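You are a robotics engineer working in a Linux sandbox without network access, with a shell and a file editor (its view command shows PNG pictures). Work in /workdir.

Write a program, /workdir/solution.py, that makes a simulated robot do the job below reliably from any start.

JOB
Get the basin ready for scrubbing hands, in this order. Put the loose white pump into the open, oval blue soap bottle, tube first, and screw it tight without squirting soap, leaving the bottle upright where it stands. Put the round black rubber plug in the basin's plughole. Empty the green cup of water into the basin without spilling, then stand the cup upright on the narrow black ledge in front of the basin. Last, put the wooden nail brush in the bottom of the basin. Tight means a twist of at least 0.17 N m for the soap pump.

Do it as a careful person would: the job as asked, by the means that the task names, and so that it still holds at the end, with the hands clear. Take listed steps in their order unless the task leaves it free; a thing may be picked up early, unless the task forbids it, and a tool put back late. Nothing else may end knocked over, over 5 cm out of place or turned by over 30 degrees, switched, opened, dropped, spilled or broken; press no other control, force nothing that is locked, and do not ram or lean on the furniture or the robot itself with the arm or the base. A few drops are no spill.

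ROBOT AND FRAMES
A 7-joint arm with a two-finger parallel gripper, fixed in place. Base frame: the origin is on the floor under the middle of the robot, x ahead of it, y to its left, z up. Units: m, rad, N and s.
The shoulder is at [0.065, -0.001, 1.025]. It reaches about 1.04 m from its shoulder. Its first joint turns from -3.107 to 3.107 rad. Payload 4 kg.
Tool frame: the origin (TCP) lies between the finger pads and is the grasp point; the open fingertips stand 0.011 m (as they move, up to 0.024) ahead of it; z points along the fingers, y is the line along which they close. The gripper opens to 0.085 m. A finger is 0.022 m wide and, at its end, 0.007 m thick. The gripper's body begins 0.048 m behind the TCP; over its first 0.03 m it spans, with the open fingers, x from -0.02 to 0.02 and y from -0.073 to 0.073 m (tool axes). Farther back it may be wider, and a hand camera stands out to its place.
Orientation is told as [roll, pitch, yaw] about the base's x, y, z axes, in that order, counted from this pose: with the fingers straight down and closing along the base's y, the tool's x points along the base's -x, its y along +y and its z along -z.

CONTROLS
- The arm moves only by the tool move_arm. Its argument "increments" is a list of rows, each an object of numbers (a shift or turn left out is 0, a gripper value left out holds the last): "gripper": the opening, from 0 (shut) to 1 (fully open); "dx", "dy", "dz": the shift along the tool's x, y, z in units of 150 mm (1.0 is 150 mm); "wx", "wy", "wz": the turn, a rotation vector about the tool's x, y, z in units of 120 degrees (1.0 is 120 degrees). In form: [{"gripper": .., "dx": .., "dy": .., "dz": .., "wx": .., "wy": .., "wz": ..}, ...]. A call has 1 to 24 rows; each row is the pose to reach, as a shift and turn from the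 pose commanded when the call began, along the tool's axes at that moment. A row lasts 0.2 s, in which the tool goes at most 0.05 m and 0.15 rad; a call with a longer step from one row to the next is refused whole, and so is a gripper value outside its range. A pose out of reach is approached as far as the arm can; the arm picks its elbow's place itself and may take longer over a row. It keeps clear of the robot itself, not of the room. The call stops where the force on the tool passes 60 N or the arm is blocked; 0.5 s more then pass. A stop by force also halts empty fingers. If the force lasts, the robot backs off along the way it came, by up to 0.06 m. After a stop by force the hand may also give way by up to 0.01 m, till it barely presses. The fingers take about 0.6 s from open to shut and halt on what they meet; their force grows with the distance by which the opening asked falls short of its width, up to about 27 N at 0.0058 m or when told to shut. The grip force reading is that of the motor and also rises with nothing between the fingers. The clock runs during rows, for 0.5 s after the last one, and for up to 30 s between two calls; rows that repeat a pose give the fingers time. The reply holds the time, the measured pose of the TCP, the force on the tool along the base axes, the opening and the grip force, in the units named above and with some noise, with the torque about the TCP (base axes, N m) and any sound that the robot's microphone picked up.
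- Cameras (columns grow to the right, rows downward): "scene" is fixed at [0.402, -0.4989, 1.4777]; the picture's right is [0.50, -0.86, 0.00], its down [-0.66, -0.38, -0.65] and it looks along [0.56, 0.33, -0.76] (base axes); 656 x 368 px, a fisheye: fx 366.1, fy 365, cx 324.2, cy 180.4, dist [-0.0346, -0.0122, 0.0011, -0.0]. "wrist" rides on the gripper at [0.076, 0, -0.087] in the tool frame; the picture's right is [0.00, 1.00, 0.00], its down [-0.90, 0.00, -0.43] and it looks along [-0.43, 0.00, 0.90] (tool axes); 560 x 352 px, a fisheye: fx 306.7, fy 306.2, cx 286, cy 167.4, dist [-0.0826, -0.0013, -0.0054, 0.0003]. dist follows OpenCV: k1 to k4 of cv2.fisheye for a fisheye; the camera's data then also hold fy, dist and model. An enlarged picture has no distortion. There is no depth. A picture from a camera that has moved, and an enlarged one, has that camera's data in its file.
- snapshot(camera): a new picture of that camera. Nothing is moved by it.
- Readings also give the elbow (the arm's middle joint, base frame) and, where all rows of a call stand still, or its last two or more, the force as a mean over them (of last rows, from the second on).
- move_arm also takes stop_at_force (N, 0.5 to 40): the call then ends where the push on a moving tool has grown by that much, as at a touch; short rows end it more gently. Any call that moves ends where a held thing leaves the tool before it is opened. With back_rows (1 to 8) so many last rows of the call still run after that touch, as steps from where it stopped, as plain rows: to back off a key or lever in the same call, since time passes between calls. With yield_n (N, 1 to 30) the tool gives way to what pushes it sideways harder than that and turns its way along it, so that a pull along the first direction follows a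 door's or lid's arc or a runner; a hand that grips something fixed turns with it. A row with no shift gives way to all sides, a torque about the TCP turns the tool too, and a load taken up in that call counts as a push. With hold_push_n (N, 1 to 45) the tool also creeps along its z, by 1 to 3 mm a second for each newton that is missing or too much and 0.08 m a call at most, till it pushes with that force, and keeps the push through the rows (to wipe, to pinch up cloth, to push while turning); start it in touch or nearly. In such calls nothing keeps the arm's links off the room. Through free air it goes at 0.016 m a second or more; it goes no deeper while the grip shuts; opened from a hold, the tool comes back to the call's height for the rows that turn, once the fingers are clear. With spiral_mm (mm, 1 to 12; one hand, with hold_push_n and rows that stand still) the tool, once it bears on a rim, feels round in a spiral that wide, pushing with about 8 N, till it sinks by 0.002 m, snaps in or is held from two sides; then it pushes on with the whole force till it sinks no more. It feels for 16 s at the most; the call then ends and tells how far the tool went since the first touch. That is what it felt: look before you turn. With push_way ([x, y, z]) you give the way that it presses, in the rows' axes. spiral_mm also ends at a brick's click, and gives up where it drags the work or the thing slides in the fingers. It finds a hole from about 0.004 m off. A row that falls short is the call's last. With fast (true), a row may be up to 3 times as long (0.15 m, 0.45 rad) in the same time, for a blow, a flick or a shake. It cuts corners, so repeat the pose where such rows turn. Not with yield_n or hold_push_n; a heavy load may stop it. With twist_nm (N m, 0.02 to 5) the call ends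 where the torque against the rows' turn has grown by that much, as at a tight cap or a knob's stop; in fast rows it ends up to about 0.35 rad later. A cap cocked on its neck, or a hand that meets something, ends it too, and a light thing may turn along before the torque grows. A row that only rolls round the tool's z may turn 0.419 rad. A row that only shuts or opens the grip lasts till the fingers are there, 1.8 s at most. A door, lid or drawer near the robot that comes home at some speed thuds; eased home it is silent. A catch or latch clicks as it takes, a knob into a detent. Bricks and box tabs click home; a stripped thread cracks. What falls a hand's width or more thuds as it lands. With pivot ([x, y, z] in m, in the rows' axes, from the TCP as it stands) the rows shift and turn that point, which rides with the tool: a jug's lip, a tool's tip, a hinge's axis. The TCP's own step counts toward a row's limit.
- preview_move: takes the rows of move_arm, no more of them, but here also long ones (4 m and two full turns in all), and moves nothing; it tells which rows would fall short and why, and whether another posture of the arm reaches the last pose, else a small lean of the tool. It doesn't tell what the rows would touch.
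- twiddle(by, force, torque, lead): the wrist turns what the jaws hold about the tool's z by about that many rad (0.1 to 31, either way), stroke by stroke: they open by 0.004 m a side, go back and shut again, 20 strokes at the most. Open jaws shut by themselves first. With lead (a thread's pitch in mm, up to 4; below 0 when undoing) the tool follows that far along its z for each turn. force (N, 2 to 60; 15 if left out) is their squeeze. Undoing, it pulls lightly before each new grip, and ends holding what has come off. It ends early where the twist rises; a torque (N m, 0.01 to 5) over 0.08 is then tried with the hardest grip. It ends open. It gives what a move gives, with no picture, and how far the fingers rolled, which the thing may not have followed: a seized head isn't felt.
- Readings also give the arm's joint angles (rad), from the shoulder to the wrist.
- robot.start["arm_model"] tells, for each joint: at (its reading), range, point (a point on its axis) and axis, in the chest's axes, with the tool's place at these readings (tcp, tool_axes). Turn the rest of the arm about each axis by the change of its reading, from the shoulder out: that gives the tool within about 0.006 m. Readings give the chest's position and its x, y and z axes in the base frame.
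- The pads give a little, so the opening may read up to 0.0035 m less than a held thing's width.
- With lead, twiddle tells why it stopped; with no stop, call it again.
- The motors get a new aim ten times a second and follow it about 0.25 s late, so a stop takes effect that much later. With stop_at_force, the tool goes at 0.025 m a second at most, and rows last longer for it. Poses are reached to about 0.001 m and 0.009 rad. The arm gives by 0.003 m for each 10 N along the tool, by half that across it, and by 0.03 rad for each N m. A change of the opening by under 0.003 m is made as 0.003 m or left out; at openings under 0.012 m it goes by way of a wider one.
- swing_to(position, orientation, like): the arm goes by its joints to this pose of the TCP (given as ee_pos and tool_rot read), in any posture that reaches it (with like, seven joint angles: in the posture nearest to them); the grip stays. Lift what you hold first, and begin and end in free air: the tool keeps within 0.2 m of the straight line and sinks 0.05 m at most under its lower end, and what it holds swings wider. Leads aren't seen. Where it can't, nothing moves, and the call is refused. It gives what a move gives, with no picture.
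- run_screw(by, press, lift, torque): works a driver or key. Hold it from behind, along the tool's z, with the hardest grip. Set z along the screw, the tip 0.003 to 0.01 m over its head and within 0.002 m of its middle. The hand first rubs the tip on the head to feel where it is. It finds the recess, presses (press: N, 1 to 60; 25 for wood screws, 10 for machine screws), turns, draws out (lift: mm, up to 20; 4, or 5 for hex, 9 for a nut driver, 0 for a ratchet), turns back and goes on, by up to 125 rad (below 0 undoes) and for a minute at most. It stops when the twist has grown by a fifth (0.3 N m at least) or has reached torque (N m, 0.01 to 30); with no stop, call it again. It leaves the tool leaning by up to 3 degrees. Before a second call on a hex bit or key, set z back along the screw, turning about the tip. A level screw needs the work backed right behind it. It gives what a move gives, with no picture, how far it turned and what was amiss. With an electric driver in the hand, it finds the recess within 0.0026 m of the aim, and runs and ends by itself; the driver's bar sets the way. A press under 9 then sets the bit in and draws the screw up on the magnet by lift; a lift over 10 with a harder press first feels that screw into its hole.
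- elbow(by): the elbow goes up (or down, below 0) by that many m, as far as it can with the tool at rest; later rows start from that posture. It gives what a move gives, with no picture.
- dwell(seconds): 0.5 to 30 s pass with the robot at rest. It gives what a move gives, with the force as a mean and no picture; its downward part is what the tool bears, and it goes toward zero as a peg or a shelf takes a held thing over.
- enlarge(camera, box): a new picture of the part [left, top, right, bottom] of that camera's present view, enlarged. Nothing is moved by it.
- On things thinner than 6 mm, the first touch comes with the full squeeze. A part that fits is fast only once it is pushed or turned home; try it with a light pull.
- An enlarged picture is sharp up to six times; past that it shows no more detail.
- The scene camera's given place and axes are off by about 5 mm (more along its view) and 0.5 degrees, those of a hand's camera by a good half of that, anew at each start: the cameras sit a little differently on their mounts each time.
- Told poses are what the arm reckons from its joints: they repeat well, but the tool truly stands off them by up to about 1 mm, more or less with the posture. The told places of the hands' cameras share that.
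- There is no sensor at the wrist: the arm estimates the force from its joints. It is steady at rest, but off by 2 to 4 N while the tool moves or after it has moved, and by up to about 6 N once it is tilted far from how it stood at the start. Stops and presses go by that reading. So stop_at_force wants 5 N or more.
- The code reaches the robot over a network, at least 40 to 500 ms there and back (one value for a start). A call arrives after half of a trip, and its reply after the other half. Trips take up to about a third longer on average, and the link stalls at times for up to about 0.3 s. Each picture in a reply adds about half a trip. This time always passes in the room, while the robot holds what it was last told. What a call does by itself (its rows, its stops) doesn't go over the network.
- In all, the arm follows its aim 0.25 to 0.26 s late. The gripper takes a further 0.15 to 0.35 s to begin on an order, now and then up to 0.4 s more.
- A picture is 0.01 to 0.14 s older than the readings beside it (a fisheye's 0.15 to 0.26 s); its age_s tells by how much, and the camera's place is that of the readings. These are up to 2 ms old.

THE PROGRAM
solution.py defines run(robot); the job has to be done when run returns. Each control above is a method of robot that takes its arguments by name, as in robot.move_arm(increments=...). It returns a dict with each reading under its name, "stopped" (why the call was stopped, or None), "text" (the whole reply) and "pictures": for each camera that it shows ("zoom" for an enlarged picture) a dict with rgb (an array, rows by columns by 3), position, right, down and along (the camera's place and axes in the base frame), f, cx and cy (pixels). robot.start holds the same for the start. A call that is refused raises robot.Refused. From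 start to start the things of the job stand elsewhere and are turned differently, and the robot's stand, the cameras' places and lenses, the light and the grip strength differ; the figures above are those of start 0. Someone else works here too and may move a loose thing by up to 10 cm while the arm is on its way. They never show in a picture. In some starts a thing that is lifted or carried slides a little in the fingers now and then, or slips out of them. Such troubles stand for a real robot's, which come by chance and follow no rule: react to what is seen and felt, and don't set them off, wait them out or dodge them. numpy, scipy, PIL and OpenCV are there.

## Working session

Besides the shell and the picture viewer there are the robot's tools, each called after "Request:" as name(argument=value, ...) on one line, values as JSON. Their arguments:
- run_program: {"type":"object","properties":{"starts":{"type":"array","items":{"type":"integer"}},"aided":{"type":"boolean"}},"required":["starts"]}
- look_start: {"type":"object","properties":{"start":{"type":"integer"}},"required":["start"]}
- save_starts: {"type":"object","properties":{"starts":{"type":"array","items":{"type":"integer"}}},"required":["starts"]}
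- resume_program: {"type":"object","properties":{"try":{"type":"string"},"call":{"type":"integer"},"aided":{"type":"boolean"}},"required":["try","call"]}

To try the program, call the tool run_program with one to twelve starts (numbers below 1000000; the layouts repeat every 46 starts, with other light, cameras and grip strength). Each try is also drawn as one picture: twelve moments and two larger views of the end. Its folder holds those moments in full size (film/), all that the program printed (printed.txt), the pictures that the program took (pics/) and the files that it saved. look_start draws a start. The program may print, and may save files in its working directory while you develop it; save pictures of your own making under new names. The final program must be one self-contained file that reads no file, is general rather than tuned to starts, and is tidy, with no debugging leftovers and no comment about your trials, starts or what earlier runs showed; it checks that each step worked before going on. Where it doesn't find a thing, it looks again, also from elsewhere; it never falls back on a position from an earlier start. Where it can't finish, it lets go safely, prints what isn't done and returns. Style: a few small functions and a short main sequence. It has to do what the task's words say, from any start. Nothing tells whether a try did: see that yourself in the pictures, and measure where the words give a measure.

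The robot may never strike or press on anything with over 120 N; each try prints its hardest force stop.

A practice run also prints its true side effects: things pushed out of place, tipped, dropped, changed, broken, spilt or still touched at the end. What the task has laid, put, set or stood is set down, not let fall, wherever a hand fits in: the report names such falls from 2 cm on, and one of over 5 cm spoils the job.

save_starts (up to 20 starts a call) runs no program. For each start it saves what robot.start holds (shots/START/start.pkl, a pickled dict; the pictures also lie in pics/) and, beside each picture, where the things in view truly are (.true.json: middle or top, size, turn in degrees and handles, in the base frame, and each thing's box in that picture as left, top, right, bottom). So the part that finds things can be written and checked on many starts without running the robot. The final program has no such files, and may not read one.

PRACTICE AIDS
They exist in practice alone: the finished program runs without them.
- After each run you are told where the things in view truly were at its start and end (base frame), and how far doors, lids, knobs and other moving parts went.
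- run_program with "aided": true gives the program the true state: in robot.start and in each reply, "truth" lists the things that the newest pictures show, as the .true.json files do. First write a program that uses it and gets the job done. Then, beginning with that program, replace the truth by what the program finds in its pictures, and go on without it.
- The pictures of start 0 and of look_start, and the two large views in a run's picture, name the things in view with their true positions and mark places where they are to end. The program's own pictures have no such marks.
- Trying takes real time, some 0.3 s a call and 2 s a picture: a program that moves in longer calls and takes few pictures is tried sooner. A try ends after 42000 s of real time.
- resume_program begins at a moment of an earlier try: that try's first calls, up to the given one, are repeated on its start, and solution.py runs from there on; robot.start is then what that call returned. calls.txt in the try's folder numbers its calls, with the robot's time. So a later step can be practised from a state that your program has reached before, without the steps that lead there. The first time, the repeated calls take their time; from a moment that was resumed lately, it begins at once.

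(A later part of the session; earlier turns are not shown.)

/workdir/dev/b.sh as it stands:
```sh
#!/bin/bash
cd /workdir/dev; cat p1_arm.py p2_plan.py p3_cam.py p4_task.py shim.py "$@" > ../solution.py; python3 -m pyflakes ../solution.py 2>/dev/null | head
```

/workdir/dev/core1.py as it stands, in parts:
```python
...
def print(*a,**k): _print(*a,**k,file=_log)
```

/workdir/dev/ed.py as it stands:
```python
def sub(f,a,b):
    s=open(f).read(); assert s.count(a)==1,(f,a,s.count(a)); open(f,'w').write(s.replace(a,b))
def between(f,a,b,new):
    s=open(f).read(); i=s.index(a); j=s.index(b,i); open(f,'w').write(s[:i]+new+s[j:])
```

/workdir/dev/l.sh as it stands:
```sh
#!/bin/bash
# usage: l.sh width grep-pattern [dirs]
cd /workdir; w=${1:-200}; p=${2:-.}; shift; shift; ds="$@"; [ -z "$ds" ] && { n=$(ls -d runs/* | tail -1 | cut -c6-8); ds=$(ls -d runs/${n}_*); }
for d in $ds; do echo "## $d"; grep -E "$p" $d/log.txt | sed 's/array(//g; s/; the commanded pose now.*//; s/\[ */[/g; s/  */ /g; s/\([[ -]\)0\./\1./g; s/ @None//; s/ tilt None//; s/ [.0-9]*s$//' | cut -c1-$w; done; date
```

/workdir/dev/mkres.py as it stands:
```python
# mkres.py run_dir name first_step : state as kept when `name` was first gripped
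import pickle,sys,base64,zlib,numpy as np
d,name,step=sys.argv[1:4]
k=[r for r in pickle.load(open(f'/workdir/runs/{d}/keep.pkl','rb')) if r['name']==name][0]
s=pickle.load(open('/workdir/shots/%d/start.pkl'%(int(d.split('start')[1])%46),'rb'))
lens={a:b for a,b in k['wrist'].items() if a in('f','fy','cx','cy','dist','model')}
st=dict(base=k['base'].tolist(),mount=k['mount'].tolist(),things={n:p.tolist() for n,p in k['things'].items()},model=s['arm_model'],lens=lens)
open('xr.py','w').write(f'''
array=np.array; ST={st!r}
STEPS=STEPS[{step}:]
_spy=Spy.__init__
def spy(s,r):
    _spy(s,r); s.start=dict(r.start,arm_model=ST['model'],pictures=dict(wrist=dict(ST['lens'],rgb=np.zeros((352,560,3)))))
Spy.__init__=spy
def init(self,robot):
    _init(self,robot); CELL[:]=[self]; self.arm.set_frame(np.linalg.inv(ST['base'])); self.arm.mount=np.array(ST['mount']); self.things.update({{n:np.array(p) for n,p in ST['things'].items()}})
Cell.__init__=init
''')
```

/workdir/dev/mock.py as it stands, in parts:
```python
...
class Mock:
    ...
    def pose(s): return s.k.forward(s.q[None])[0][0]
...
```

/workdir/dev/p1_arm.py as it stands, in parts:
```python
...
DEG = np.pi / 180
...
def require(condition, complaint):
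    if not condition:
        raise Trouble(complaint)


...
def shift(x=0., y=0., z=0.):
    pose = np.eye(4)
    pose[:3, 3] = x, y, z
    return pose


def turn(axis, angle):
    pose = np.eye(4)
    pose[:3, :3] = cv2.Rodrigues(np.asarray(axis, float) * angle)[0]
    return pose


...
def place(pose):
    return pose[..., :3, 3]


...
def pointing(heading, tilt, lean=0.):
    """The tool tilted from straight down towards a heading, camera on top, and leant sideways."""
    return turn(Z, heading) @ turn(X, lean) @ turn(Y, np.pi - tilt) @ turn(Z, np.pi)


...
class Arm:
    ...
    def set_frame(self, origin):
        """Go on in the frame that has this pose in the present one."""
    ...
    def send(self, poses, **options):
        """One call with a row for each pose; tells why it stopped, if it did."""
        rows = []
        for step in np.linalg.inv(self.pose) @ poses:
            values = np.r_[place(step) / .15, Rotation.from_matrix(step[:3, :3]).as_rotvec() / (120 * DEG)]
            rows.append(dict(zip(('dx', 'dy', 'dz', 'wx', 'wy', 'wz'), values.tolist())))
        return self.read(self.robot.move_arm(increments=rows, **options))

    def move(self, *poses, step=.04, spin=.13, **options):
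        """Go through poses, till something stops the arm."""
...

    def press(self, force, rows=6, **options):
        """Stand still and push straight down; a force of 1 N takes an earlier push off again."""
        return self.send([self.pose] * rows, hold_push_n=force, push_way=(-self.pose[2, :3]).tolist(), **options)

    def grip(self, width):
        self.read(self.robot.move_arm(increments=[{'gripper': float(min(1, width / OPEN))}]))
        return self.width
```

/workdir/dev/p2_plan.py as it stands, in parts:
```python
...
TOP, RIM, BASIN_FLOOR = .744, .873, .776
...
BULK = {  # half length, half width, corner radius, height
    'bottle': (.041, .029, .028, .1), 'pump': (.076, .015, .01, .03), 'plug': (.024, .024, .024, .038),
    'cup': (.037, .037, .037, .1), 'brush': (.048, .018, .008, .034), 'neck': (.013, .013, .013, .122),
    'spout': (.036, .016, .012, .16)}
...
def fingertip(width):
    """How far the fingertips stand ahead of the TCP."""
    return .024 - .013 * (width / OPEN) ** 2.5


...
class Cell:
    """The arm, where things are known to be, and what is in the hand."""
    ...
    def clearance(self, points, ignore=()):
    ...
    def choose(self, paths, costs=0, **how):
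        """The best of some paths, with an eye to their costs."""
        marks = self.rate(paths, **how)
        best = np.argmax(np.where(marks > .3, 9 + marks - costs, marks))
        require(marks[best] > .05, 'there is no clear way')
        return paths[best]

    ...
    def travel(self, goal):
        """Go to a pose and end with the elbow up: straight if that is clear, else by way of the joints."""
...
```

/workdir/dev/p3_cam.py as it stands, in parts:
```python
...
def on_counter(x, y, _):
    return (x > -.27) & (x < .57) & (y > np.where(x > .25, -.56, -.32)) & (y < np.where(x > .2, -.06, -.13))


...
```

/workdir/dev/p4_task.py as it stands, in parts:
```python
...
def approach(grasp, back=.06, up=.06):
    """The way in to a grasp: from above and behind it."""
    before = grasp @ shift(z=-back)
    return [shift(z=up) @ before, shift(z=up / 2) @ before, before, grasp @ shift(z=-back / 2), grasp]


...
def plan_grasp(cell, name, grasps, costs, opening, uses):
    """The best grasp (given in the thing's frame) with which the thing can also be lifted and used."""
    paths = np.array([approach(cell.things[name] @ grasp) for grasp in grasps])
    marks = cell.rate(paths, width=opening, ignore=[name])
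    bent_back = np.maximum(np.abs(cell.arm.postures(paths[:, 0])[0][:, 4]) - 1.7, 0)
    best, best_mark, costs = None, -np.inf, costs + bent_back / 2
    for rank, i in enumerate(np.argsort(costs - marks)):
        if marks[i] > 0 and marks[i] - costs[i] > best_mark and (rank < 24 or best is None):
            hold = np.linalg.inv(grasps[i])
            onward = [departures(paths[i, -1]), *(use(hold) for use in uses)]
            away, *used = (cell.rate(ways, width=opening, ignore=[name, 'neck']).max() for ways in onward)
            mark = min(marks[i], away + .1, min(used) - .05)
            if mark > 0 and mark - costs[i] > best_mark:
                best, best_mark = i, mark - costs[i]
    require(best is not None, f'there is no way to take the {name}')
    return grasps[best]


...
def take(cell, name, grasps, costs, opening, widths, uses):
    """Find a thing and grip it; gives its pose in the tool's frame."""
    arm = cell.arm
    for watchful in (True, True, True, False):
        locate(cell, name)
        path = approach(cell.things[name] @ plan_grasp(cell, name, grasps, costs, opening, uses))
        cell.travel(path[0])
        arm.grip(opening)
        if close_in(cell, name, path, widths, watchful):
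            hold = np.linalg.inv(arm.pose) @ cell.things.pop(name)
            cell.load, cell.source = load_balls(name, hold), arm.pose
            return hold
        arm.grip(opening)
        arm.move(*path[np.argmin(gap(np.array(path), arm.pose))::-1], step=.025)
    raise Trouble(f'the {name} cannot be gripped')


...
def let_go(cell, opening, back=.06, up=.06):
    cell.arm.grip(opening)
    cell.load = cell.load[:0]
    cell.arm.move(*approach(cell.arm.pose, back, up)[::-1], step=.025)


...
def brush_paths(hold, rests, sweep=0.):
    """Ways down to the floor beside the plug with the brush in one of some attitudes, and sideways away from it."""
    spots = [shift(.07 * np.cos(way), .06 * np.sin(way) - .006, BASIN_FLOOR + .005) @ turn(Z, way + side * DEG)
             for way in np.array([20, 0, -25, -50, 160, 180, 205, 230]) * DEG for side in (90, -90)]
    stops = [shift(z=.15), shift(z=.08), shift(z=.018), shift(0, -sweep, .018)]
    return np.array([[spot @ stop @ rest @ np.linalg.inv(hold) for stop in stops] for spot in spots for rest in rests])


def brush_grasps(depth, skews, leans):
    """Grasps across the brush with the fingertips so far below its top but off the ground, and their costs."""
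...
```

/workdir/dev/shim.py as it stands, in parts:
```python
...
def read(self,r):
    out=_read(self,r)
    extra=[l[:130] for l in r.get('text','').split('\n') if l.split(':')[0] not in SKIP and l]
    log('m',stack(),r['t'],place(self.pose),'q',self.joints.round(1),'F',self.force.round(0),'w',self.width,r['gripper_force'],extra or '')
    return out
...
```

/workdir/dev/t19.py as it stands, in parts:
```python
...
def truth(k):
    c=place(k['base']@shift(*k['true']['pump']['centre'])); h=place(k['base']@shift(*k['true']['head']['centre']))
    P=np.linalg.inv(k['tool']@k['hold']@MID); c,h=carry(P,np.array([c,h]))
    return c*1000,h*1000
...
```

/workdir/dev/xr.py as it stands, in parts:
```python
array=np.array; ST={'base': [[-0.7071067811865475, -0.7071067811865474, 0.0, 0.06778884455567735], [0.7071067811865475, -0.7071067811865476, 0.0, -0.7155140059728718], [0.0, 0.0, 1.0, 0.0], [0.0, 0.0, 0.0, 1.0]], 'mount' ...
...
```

View /workdir/runs/071_start239/film.png

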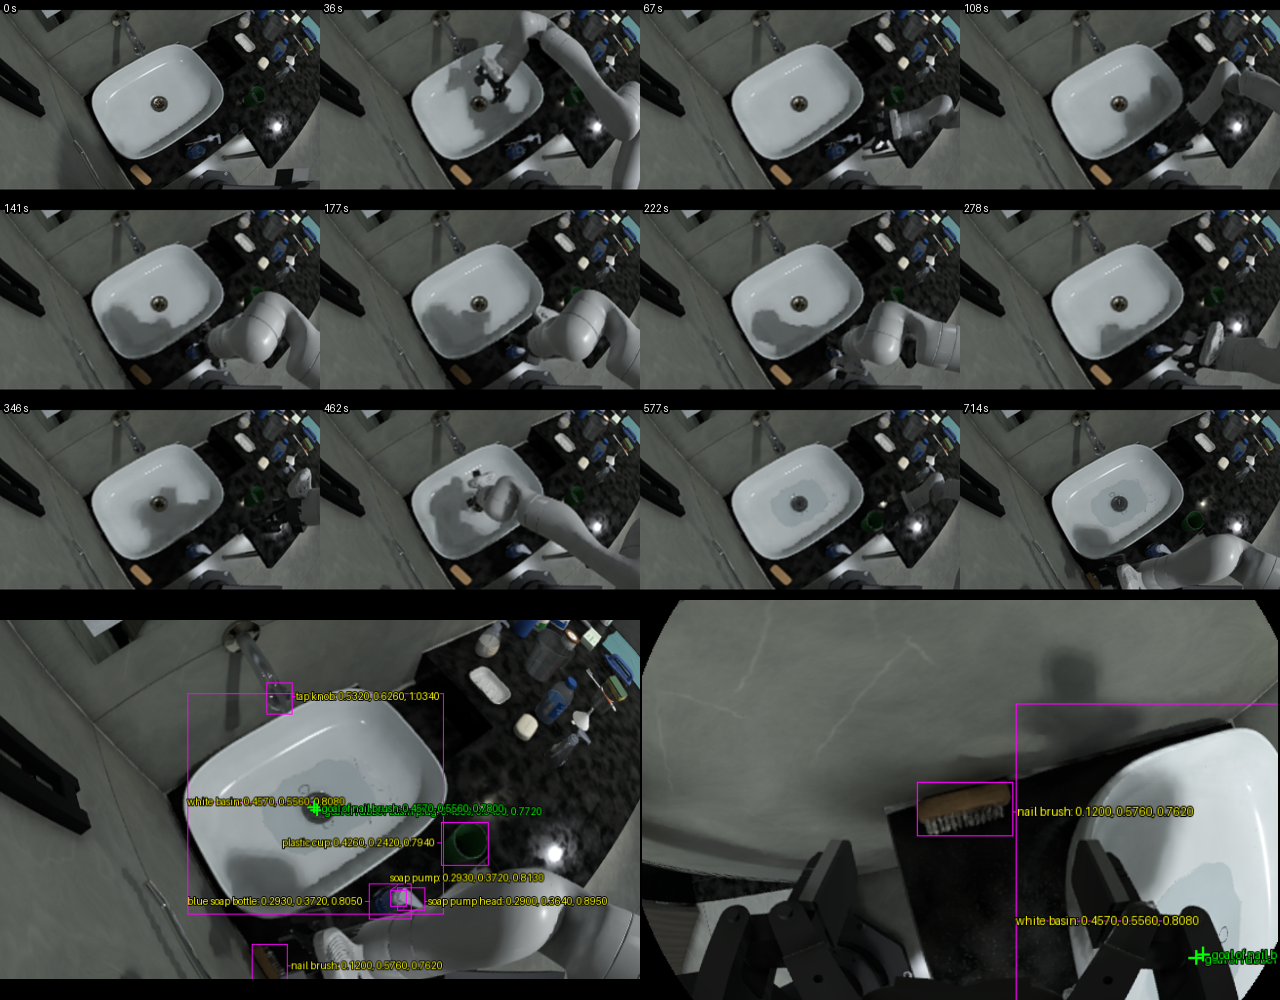

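```bash
cd /workdir/dev; grep -n 'press(' p*.py | cut -c1-140; cat > e2.py <<'E'
from ed import *
between('p1_arm.py','    def press(','    def grip(','''    def press(self, force, rows=6, way=(0, 0, 0)):
        """Push straight down, standing still or going a way; a force of 1 N takes an earlier push off again."""
        poses = [shift(*part) @ self.pose for part in np.linspace(0, way, rows + 1)[1:]]
        return self.send(poses, hold_push_n=force, push_way=(-self.pose[2, :3]).tolist())

''')
sub('p4_task.py','''    require(best is not None, f'there is no way to take the {name}')
    return grasps[best]
''','''    return None if best is None else grasps[best]


def draw_out(cell, name):
    """Drag a thing that is hemmed in towards open counter, with the shut fingertips on its top."""
    arm, top = cell.arm, place(cell.things[name]) + Z * BULK[name][-1]
    ends = top + np.array([turn(Z, heading)[:3, 0] * .05 for heading in headings(20)])
    end = ends[np.argmax(cell.clearance(ends + Z * .06, [name]) - ~on_counter(ends[:, 0], ends[:, 1] - .07, 0))]
    hands = [shift(z=.012) @ pointing(heading, tilt) @ shift(z=-fingertip(0))
             for heading in headings(20) for tilt in (0, .3, .6)]
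    paths = [[*approach(shift(*top) @ hand), shift(*end) @ hand] for hand in hands]
    path = cell.choose(paths, width=0, ignore=[name])
    arm.grip(0)
    cell.travel(path[0])
    if not arm.move(*path[1:-1], step=.025, stop_at_force=12):
        arm.press(8, rows=12)
        arm.press(8, rows=10, way=end - top)
        arm.press(1)
        cell.things[name] = shift(*end - top) @ cell.things[name]
    let_go(cell, 0)
''')
sub('p4_task.py','''        path = approach(cell.things[name] @ plan_grasp(cell, name, grasps, costs, opening, uses))
''','''        grasp = plan_grasp(cell, name, grasps, costs, opening, uses)
        if grasp is None:
            require(name == 'brush' and cell.things[name][2, 3] < BASIN_FLOOR, f'there is no way to take the {name}')
            draw_out(cell, name)
            continue
        path = approach(cell.things[name] @ grasp)
''')
sub('p4_task.py','''The best grasp (given in the thing's frame) with which the thing can also be lifted and used.''','''The best grasp (given in the thing's frame) with which the thing can also be lifted and used, or None.''')
E
python3 e2.py; python3 mkres.py 071_start239 brush 5; ./b.sh xr.py; grep -n ' 63[4-9]\.\| 64[0-5]\.' ../runs/071_start239/calls.txt
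```

```text
p1_arm.py:212:    def press(self, force, rows=6, **options):
p4_task.py:93:        require(not arm.press(force, rows=9), 'what was held has got away')
p4_task.py:96:    arm.press(1, rows=4)
p4_task.py:120:    arm.press(1, rows=3)
p4_task.py:122:        with suppress(Trouble):
p4_task.py:276:        arm.press(8)
p4_task.py:278:        arm.press(force)
p4_task.py:281:        arm.press(1)
p4_task.py:471:            with suppress(Trouble, cell.arm.robot.Refused):
p4_task.py:482:    with suppress(Trouble, robot.Refused):
322:322 634.6 s move_arm
323:323 636.2 s move_arm
324:324 638.1 s move_arm
325:325 641.5 s move_arm
326:326 644.6 s move_arm
```

Request:
resume_program(try="071_start239", call=324, aided=true)

```text
start 239: the program ran to its end; ended at 1211 s after 311 calls; force stops 0; side effects: none; picture: runs/073_start239/film.png
truly, at the start (base frame, m): blue soap bottle middle [0.289, 0.37, 0.805], turned -51.0 degrees; rubber basin plug middle [0.416, 0.209, 0.763], turned -164.0 degrees; plughole top [0.455, 0.549, 0.772], turned -45.0 degrees; plastic cup middle [0.56, 0.134, 0.794], turned 143.0 degrees; white basin middle [0.457, 0.556, 0.808], turned -45.0 degrees; nail brush middle [0.156, 0.561, 0.761], turned 58.0 degrees; basin top [0.457, 0.556, 0.78], turned -45.0 degrees
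truly, at the end (base frame, m): blue soap bottle middle [0.293, 0.372, 0.805], turned -55.0 degrees; rubber basin plug middle [0.455, 0.549, 0.791], turned 10.0 degrees; plughole top [0.455, 0.549, 0.772], turned -45.0 degrees; plastic cup middle [0.426, 0.242, 0.794], turned -56.0 degrees; white basin middle [0.457, 0.556, 0.808], turned -45.0 degrees; nail brush middle [0.508, 0.521, 0.798], turned -108.0 degrees; basin top [0.457, 0.556, 0.78], turned -45.0 degrees; soap pump head middle [0.29, 0.364, 0.895], slid to -0.0 (shut 0.0, open 0.011); soap pump middle [0.293, 0.372, 0.813], turned -24.0 degrees; tap knob middle [0.532, 0.626, 1.034], turned to 0.0 degrees (shut 0.0, open 90.0)
truly, parts that move: tap knob turns from 0 (shut) to 90 (open) degrees: 0 at the start, 0 to 0 on the way, 0 at the end; soap pump head slides from 0 (shut) to 11 (open) mm: -0 at the start, -0 to 0.7 on the way, -0 at the end; spare pump head slides from 0 (shut) to 11 (open) mm: -0 at the start, -0 to -0 on the way, -0 at the end
put_brush: the brush cannot be gripped
put_brush: there is no clear way
```

```bash
cd /workdir/dev; ./l.sh 170 ' f |H |!!|grip<close|draw_out|FAIL|===|stopp|leant'| sed 's/\["stopped.*/STOP/'
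```

```text
## runs/073_start239
===== put_brush [1.0621 .3253 -5.6662]
 f survey brush .65 [-.1768 -.2158] -42 off 340.1 err [13.9 3.5] -2 z .762 tilt 90
 f look_at<locate<take<move_b brush .46 [-.1904 -.22 ] -40 off 14.3 err [.3 -.7] -0 z .762 tilt 90
 f look_at<locate<take<move_b brush .47 [-.1904 -.2197] -40 off .8 err [.3 -.4] -0 z .762 tilt 90
 f still_there<close_in<take< brush .50 [-.1818 -.2251] -40 off 10.1 err [8.9 -5.8] -0 z .762 tilt 90
 f still_there<close_in<take< brush .51 [-.1794 -.2284] -40 off 14.0 err [11.3 -9.1] -0 z .762 tilt 90
 f still_there<close_in<take< brush .49 [-.1787 -.2291] -40 off 15.0 err [12. -9.8] -0 z .762 tilt 90
m grip<close_in<take<move_br 684.9 [-.1705 -.2358 .7781] q [1.3 .7 -. 1.9 -.2 .3 -2.6] F [-1. . 3.] w .0338 29.7 
 H brush in tool [-.6 -.6 -.9] world [.1 .7 1. ] tilt 90 expected 0 @ None None
 H brush in tool [-.4 -.9 . ] world [.7 .7 -.1] tilt 102 expected 12 @ None None
 H brush in tool [-1.2 -.1 -1. ] world [. .9 1.3] tilt 102 expected 12 @ None None
 f look_at<locate<put_brush brush .48 [.0634 .0108] -68 off 3.9 err [-1.2 .3] -0 z .799 tilt 86
 f look_at<locate<take<move_b brush .49 [.0634 .011 ] -68 off .7 err [-1.2 .5] -0 z .799 tilt 86
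 f still_there<close_in<take< brush .58 [.0738 .0033] -68 off 12.6 err [9.2 -7.2] -0 z .799 tilt 86
 f still_there<close_in<take< brush .50 [.0758 .0009] -65 off 15.7 err [11.2 -9.6] 3 z .799 tilt 86
 f still_there<close_in<take< brush .50 [.0768 -.0042] -68 off 20.0 err [12.2 -14.7] -0 z .799 tilt 86
 f look_at<locate<take<move_b brush .51 [.0632 .0109] -68 off 1.0 err [-1.4 .4] -0 z .799 tilt 86
 f still_there<close_in<take< brush .56 [.0747 .0004] -68 off 15.3 err [10.1 -10.1] -0 z .799 tilt 86
 f still_there<close_in<take< brush .55 [.078 -.0026] -68 off 19.7 err [13.4 -13.1] -0 z .799 tilt 86
 f look_at<locate<take<move_b brush .51 [.0633 .0107] -68 off .8 err [-1.3 .2] -0 z .799 tilt 86
 f still_there<close_in<take< brush .54 [.0737 .0029] -68 off 12.6 err [9.1 -7.6] -0 z .799 tilt 86
 f still_there<close_in<take< brush .55 [.0781 -.0028] -68 off 19.7 err [13.5 -13.4] -0 z .799 tilt 86
 f look_at<locate<take<move_b brush .51 [.0635 .011 ] -68 off .5 err [-1.1 .4] -0 z .799 tilt 86
m grip<close_in<take<move_br 783.8 [.082 -.0073 .8325] q [.6 1. . 1. -.6 1.2 -2.4] F [-3. . 9.] w .0223 29.7 
 f survey brush .38 [-.1848 -.1416] -6 off 374.8 err [-237.4 -150. ] 64 z .797 tilt 76
 f survey brush .34 [.2523 -.3501] -90 off 109.8 err [199.7 -358.5] -20 z .797 tilt 76
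 f survey brush .35 [.1219 -.1376] 6 off 174.7 err [69.4 -146. ] 76 z .797 tilt 76
 f survey brush .37 [.0858 -.1416] 6 off 180.2 err [33.3 -150. ] 76 z .797 tilt 76
 f survey brush .67 [.0501 .01 ] -72 off 51.1 err [-2.4 1.6] -2 z .797 tilt 76
 f look_at<locate<take<move_b brush .60 [.0528 .0093] -70 off 2.8 err [.2 .9] 0 z .797 tilt 76
 f still_there<close_in<take< brush .58 [.0624 .0129] -70 off 12.0 err [9.9 4.5] 0 z .797 tilt 76
 f still_there<close_in<take< brush .59 [.053 .0094] -70 off 2.0 err [.5 1. ] 0 z .797 tilt 76
 f still_there<close_in<take< brush .52 [.053 .0094] -70 off 2.0 err [.5 1. ] 0 z .797 tilt 76
m grip<close_in<take<move_br 851.9 [.0692 -.033 .8099] q [.6 .8 -.1 1.6 -.6 .4 1.3] F [-2. -. 3.] w .0346 29.9 
 H brush in tool [5.2 -9.1 -.4] world [-9.9 -1.7 3. ] tilt 89 expected 0 @ None None
 H brush in tool [3.4 -9.5 .7] world [-9.3 -2.6 3.1] tilt 101 expected 12 @ None None
 H brush in tool [4. -9. .1] world [-8.9 -2. 3.8] tilt 101 expected 12 @ None None
 f look_at<locate<put_brush brush .51 [.0556 .0094] -52 off 10.2 err [2.3 1.8] 1 z .797 tilt 76
 f look_at<locate<put_brush brush .54 [.0538 .0088] -52 off 1.1 err [.6 1.1] 1 z .797 tilt 76
 f look_at<locate<take<move_b brush .53 [.0538 .0088] -52 off 1.8 err [.6 1.2] 1 z .797 tilt 76
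 f still_there<close_in<take< brush .66 [.0532 .0084] -52 off 1.0 err [-. .7] 1 z .797 tilt 76
 f still_there<close_in<take< brush .60 [.0526 .0092] -52 off 1.4 err [-.6 1.5] 1 z .797 tilt 76
 f still_there<close_in<take< brush .56 [.0524 .0078] -52 off .0 err [-.8 .1] 1 z .797 tilt 76
m grip<close_in<take<move_br 888.9 [.0768 -.0243 .8269] q [.8 .9 .1 1.3 -.4 .8 .9] F [1. 1. 1.] w .0353 29.6 
 H brush in tool [.7 2.5 .2] world [1.5 2. . ] tilt 80 expected 0 @ None None
 H brush in tool [-.7 2. 2.7] world [3.2 1.2 -.1] tilt 32 expected 52 @ None None
 H brush in tool [.9 2. 1.1] world [1.4 1.7 1.1] tilt 32 expected 52 @ None None
 H brush in tool [-1.4 -2.4 6. ] world [3.1 1.4 -5.7] tilt 76 expected 52 @ None None
 H brush in tool [-7.2 16.7 29.5] world [31.9 12.3 -5.4] tilt 76 expected 52 @ None None
 f survey brush .41 [-.1908 -.1416] -6 off 380.2 err [-273.8 -162. ] 74 z .799 tilt 76
 f survey brush .34 [.2523 -.3501] -90 off 109.8 err [169.3 -370.5] -10 z .799 tilt 76
 f survey brush .35 [.1219 -.1376] 6 off 174.7 err [39. -158.] 86 z .799 tilt 76
 f survey brush .36 [.1199 -.1356] 12 off 177.0 err [37. -156.] -88 z .799 tilt 76
 f survey brush .72 [.0802 .0221] -78 off 83.2 err [-2.8 1.6] 2 z .799 tilt 76
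 f look_at<locate<take<move_b brush .54 [.0836 .0207] -80 off 3.6 err [.6 .3] -0 z .799 tilt 76
 f still_there<close_in<take< brush .75 [.0828 .0206] -80 off 1.0 err [-.1 .2] -0 z .799 tilt 76
 f still_there<close_in<take< brush .66 [.0828 .0209] -80 off 1.1 err [-.2 .5] -0 z .799 tilt 76
 f still_there<close_in<take< brush .56 [.0878 .0214] -89 off 6.0 err [4.8 1. ] -9 z .799 tilt 76
m grip<close_in<take<move_br 971.8 [.0828 .0142 .8119] q [.8 .9 . 1.2 -. .8 .2] F [2. -1. 2.] w .0338 30.0 
 H brush in tool [1.6 -.3 -5.8] world [-.3 -. 6. ] tilt 90 expected 0 @ None None
 H brush in tool [1.1 -.2 -5.7] world [-1. -1. 5.6] tilt 79 expected 12 @ None None
 H brush in tool [1.2 .6 -6.1] world [-.4 -.6 6.2] tilt 79 expected 11 @ None None
 f look_at<locate<put_brush brush .51 [-.0628 -.0299] -65 off 1.5 err [.6 -.2] -0 z .799 tilt 93
 f look_at<locate<take<move_b brush .52 [-.0628 -.0299] -64 off .8 err [.6 -.1] 1 z .799 tilt 93
 f still_there<close_in<take< brush .58 [-.0613 -.0314] -64 off 2.0 err [2.1 -1.6] 1 z .799 tilt 93
 f still_there<close_in<take< brush .60 [-.0613 -.0314] -64 off 2.0 err [2.1 -1.6] 1 z .799 tilt 93
 f still_there<close_in<take< brush .62 [-.0617 -.0305] -64 off 1.0 err [1.7 -.7] 1 z .799 tilt 93
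m grip<close_in<take<move_br 1026.3 [-.0601 -.0275 .8266] q [1. 1.1 . .8 -.2 1.3 -2.8] F [-. -1. 2.] w .0346 29.9 
 H brush in tool [.2 .1 -1. ] world [.2 -.2 1. ] tilt 94 expected 0 @ None None
 H brush in tool [-.1 1.5 3.6] world [-1.3 .5 -3.7] tilt 45 expected 52 @ None None
 H brush in tool [.1 1.3 3. ] world [-1. .6 -3.1] tilt 45 expected 52 @ None None
 H brush in tool [-2.3 -3.1 14. ] world [-11.8 2.9 -7.9] tilt 93 expected 52 @ None None
 H brush in tool [-2.6 -23.8 34.7] world [-38.6 14.9 -8.3] tilt 93 expected 52 @ None None
 f look_at<locate<put_brush brush .48 [.0393 -.0213] 65 off 2.4 err [.2 .7] 0 z .798 tilt 93
 f look_at<locate<take<move_b brush .48 [.039 -.0223] 65 off 1.1 err [-.2 -.3] 0 z .798 tilt 93
 f still_there<close_in<take< brush .61 [.0385 -.0221] 65 off .0 err [-.6 -.1] 0 z .798 tilt 93
 f still_there<close_in<take< brush .62 [.039 -.0234] 65 off 1.4 err [-.1 -1.4] 0 z .798 tilt 93
 f still_there<close_in<take< brush .57 [.0394 -.0225] 65 off 1.0 err [.3 -.5] 0 z .798 tilt 93
m grip<close_in<take<move_br 1079.2 [.0198 -.0627 .8244] q [1.2 .8 .1 1.7 .7 .4 -1.4] F [-2. -1. -1.] w .0338 29.7 
 H brush in tool [1.1 .9 .6] world [1.3 .8 . ] tilt 91 expected 0 @ None None
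 H brush in tool [-.5 .3 1.8] world [-1.3 -.2 -1.3] tilt 39 expected 52 @ None None
 H brush in tool [.2 .2 .6] world [-.4 .3 -.4] tilt 39 expected 52 @ None None
 H brush in tool [-1. -1.9 2.6] world [-3.2 -1. -.2] tilt 48 expected 52 @ None None
 H brush in tool [-12. -14.3 24.1] world [-27.8 -11.3 -5.4] tilt 75 expected 52 @ None None
 f look_at<locate<put_brush brush .56 [-.0786 -.037 ] -57 off 12.0 err [-1. -.1] 0 z .799 tilt 75
 f look_at<locate<put_brush brush .58 [-.0778 -.0364] -56 off 1.5 err [-.2 .5] 1 z .799 tilt 75
 f look_at<locate<take<move_b brush .58 [-.078 -.036] -57 off 2.0 err [-.4 .8] 0 z .799 tilt 75
 f still_there<close_in<take< brush .70 [-.0802 -.0363] 123 off 4.1 err [-2.6 .6] 0 z .799 tilt 75
 f still_there<close_in<take< brush .62 [-.081 -.0354] 126 off 4.8 err [-3.5 1.5] 3 z .799 tilt 75
 f still_there<close_in<take< brush .59 [-.0782 -.0373] 126 off 3.0 err [-.7 -.4] 3 z .799 tilt 75
m grip<close_in<take<move_br 1136.2 [-.0796 -.0344 .834 ] q [1.1 1. -. .9 .2 1.2 .2] F [1. . 8.] w .0216 29.9 
 f look_at<locate<take<move_b brush .56 [-.0715 -.0293] -57 off 7.4 err [-.3 -.2] 0 z .799 tilt 75
 f still_there<close_in<take< brush .57 [-.0804 -.0339] 123 off 12.1 err [-9.3 -4.8] 0 z .799 tilt 75
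 f still_there<close_in<take< brush .51 [-.0752 -.0291] 111 off 5.5 err [-4. .] -12 z .799 tilt 75
 f still_there<close_in<take< brush .50 [-.0732 -.0412] 117 off 13.4 err [-2. -12.1] -6 z .799 tilt 75
m grip<close_in<take<move_br 1164.8 [-.0691 -.0341 .8275] q [1.2 .9 .1 1.3 -.1 .7 -2.8] F [. 1. 3.] w .0367 29.9 
 H brush in tool [-.5 .5 -1. ] world [-.7 -.2 1. ] tilt 79 expected 0 @ None None
 H brush in tool [.2 .9 -.4] world [-.3 -.4 .9] tilt 30 expected 52 @ None None
 H brush in tool [.1 .5 -.4] world [-.1 -.3 .6] tilt 31 expected 52 @ None None
 H brush in tool [-.2 -2.8 -1.4] world [2.9 .9 -.9] tilt 22 expected 52 @ None None
 H brush in tool [5.5 13.6 16.9] world [-20.5 -8.5 -3.2] tilt 4 expected 52 @ None None
 f look_at<locate<put_brush brush .91 [.0594 .0114] -63 off 21.1 err [-.3 .2] 0 z .798 tilt 4
 f look_at<locate<put_brush brush .90 [.0593 .0116] -64 off .3 err [-.4 .4] -1 z .798 tilt 4
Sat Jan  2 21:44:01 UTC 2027
```

```bash
cd /workdir/dev; cat > t60.py <<'E'
import sys; A=sys.argv[1:]; sys.argv=sys.argv[:1]
exec(open('mock.py').read().split("if __name__")[0])
seen={}
for layout in range(46):
    r=Mock(layout); c=r.cell=Cell(r); b=truth(layout)['white basin']; c.arm.set_frame(shift(*b['centre'][:2])@turn(Z,b['yaw']*DEG))
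    key=tuple((c.arm.pivots[1][:2]/.03).round().astype(int))+(round(b['yaw']),)
    seen.setdefault(key,(layout,c))
print(len(seen))
rests=[shift(y=.0155) @ turn(X, roll * DEG) @ shift(0, .017, -.004) for roll in eval(A[0])]
G=brush_grasps(float(A[2]),[0],eval(A[1]))
for key,(layout,c) in sorted(seen.items()):
    c.things={'plughole':shift(.003,-.006,.772),'plug':shift(.003,-.006,.772),'bottle':shift(.013,-.25,TOP),'spout':shift(.013,-.25,TOP),'cup':shift(.17,-.245,TOP)}
    out=''
    for way in np.array([20, 0, -25, -50, 160, 180, 205, 230]) * DEG:
        for side in (90,-90):
            c.things['brush']=shift(.07 * np.cos(way), .06 * np.sin(way) - .006, BASIN_FLOOR + .005) @ turn(Z, way + side * DEG)
            g=plan_grasp(c,'brush',*G,.052,[lambda hold: brush_paths(hold,rests,.03)])
            out+=' --' if g is None else ' %2d'%np.degrees(np.arcsin(abs(g[2,1])))
        out+=' |'
    print(layout,c.arm.pivots[1][:2].round(2),key[2],out,flush=True)
E
export OMP_NUM_THREADS=1; time python3 t60.py '(70,)' '(-8,-16,-24,-32)' .014
```

```text
15
2 [ 0.03 -0.67] -135  16  7 | 24 31 | 16 24 | 16 24 |  7 -- |  7  8 |  7 16 |  7 24 |
20 [ 0.02 -0.62] -135  16 31 | 24 32 | 16 32 | 16 32 | 24 -- | 24  8 | 15 16 | 15  8 |
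0 [ 0.07 -0.72] -45  16  7 | 16  7 | 16 24 | 16 24 |  7 -- |  7  8 |  7 16 |  7 24 |
22 [ 0.07 -0.68] -45  16  7 | 24 31 | 16 31 | 16 24 |  7 -- |  7  8 |  7 16 |  7 24 |
5 [ 0.07 -0.67] -45  16 31 | 24 31 | 16 32 | 16 24 |  7 -- |  7  8 |  7 16 |  7 24 |
11 [ 0.07 -0.62] -45  16 31 | 24 32 | 16 32 | 16 24 |  7 -- | 24  8 |  7 16 |  7  8 |
7 [ 0.07 -0.6 ] -90  16 31 | 24 32 | 16 32 | 16 32 |  7 -- | 24  8 |  7 16 |  7  8 |
44 [ 0.12 -0.77] -45  16  7 | 16  7 | 16  7 | -- 32 |  7 -- |  7  8 |  7 16 |  7 24 |
4 [ 0.12 -0.73] -45  16  7 | 16  7 | 16 24 |  8 24 |  7 -- |  7  8 |  7 16 |  7 24 |
9 [ 0.12 -0.67] -45  16 31 | 16 31 | 16 31 | 16 24 |  7 -- |  7  8 |  7 16 |  7 24 |
1 [ 0.11 -0.63] -45  16 31 | 16 32 | 16 31 | 16 24 |  7 -- | 24  8 |  7 16 |  7 24 |
25 [ 0.16 -0.67] -45  16 31 | 16 31 | 16 31 | 16 24 |  7 -- |  7  8 |  7 16 |  7 24 |
6 [ 0.17 -0.72] -45  16  7 | 16 31 | 16 24 |  8 24 |  7 -- |  7  8 |  7 16 |  7 24 |
8 [ 0.17 -0.67] -45  16 31 | 16 31 | 16 31 | 16 24 |  7 -- |  7  8 |  7 16 |  7 24 |
33 [ 0.17 -0.62] -45  24 31 | 16 32 | 16 31 | 16 24 |  7 -- | 24  8 |  7 16 |  7 24 |
real	1m38.089s
user	1m35.809s
sys	0m0.118s
```

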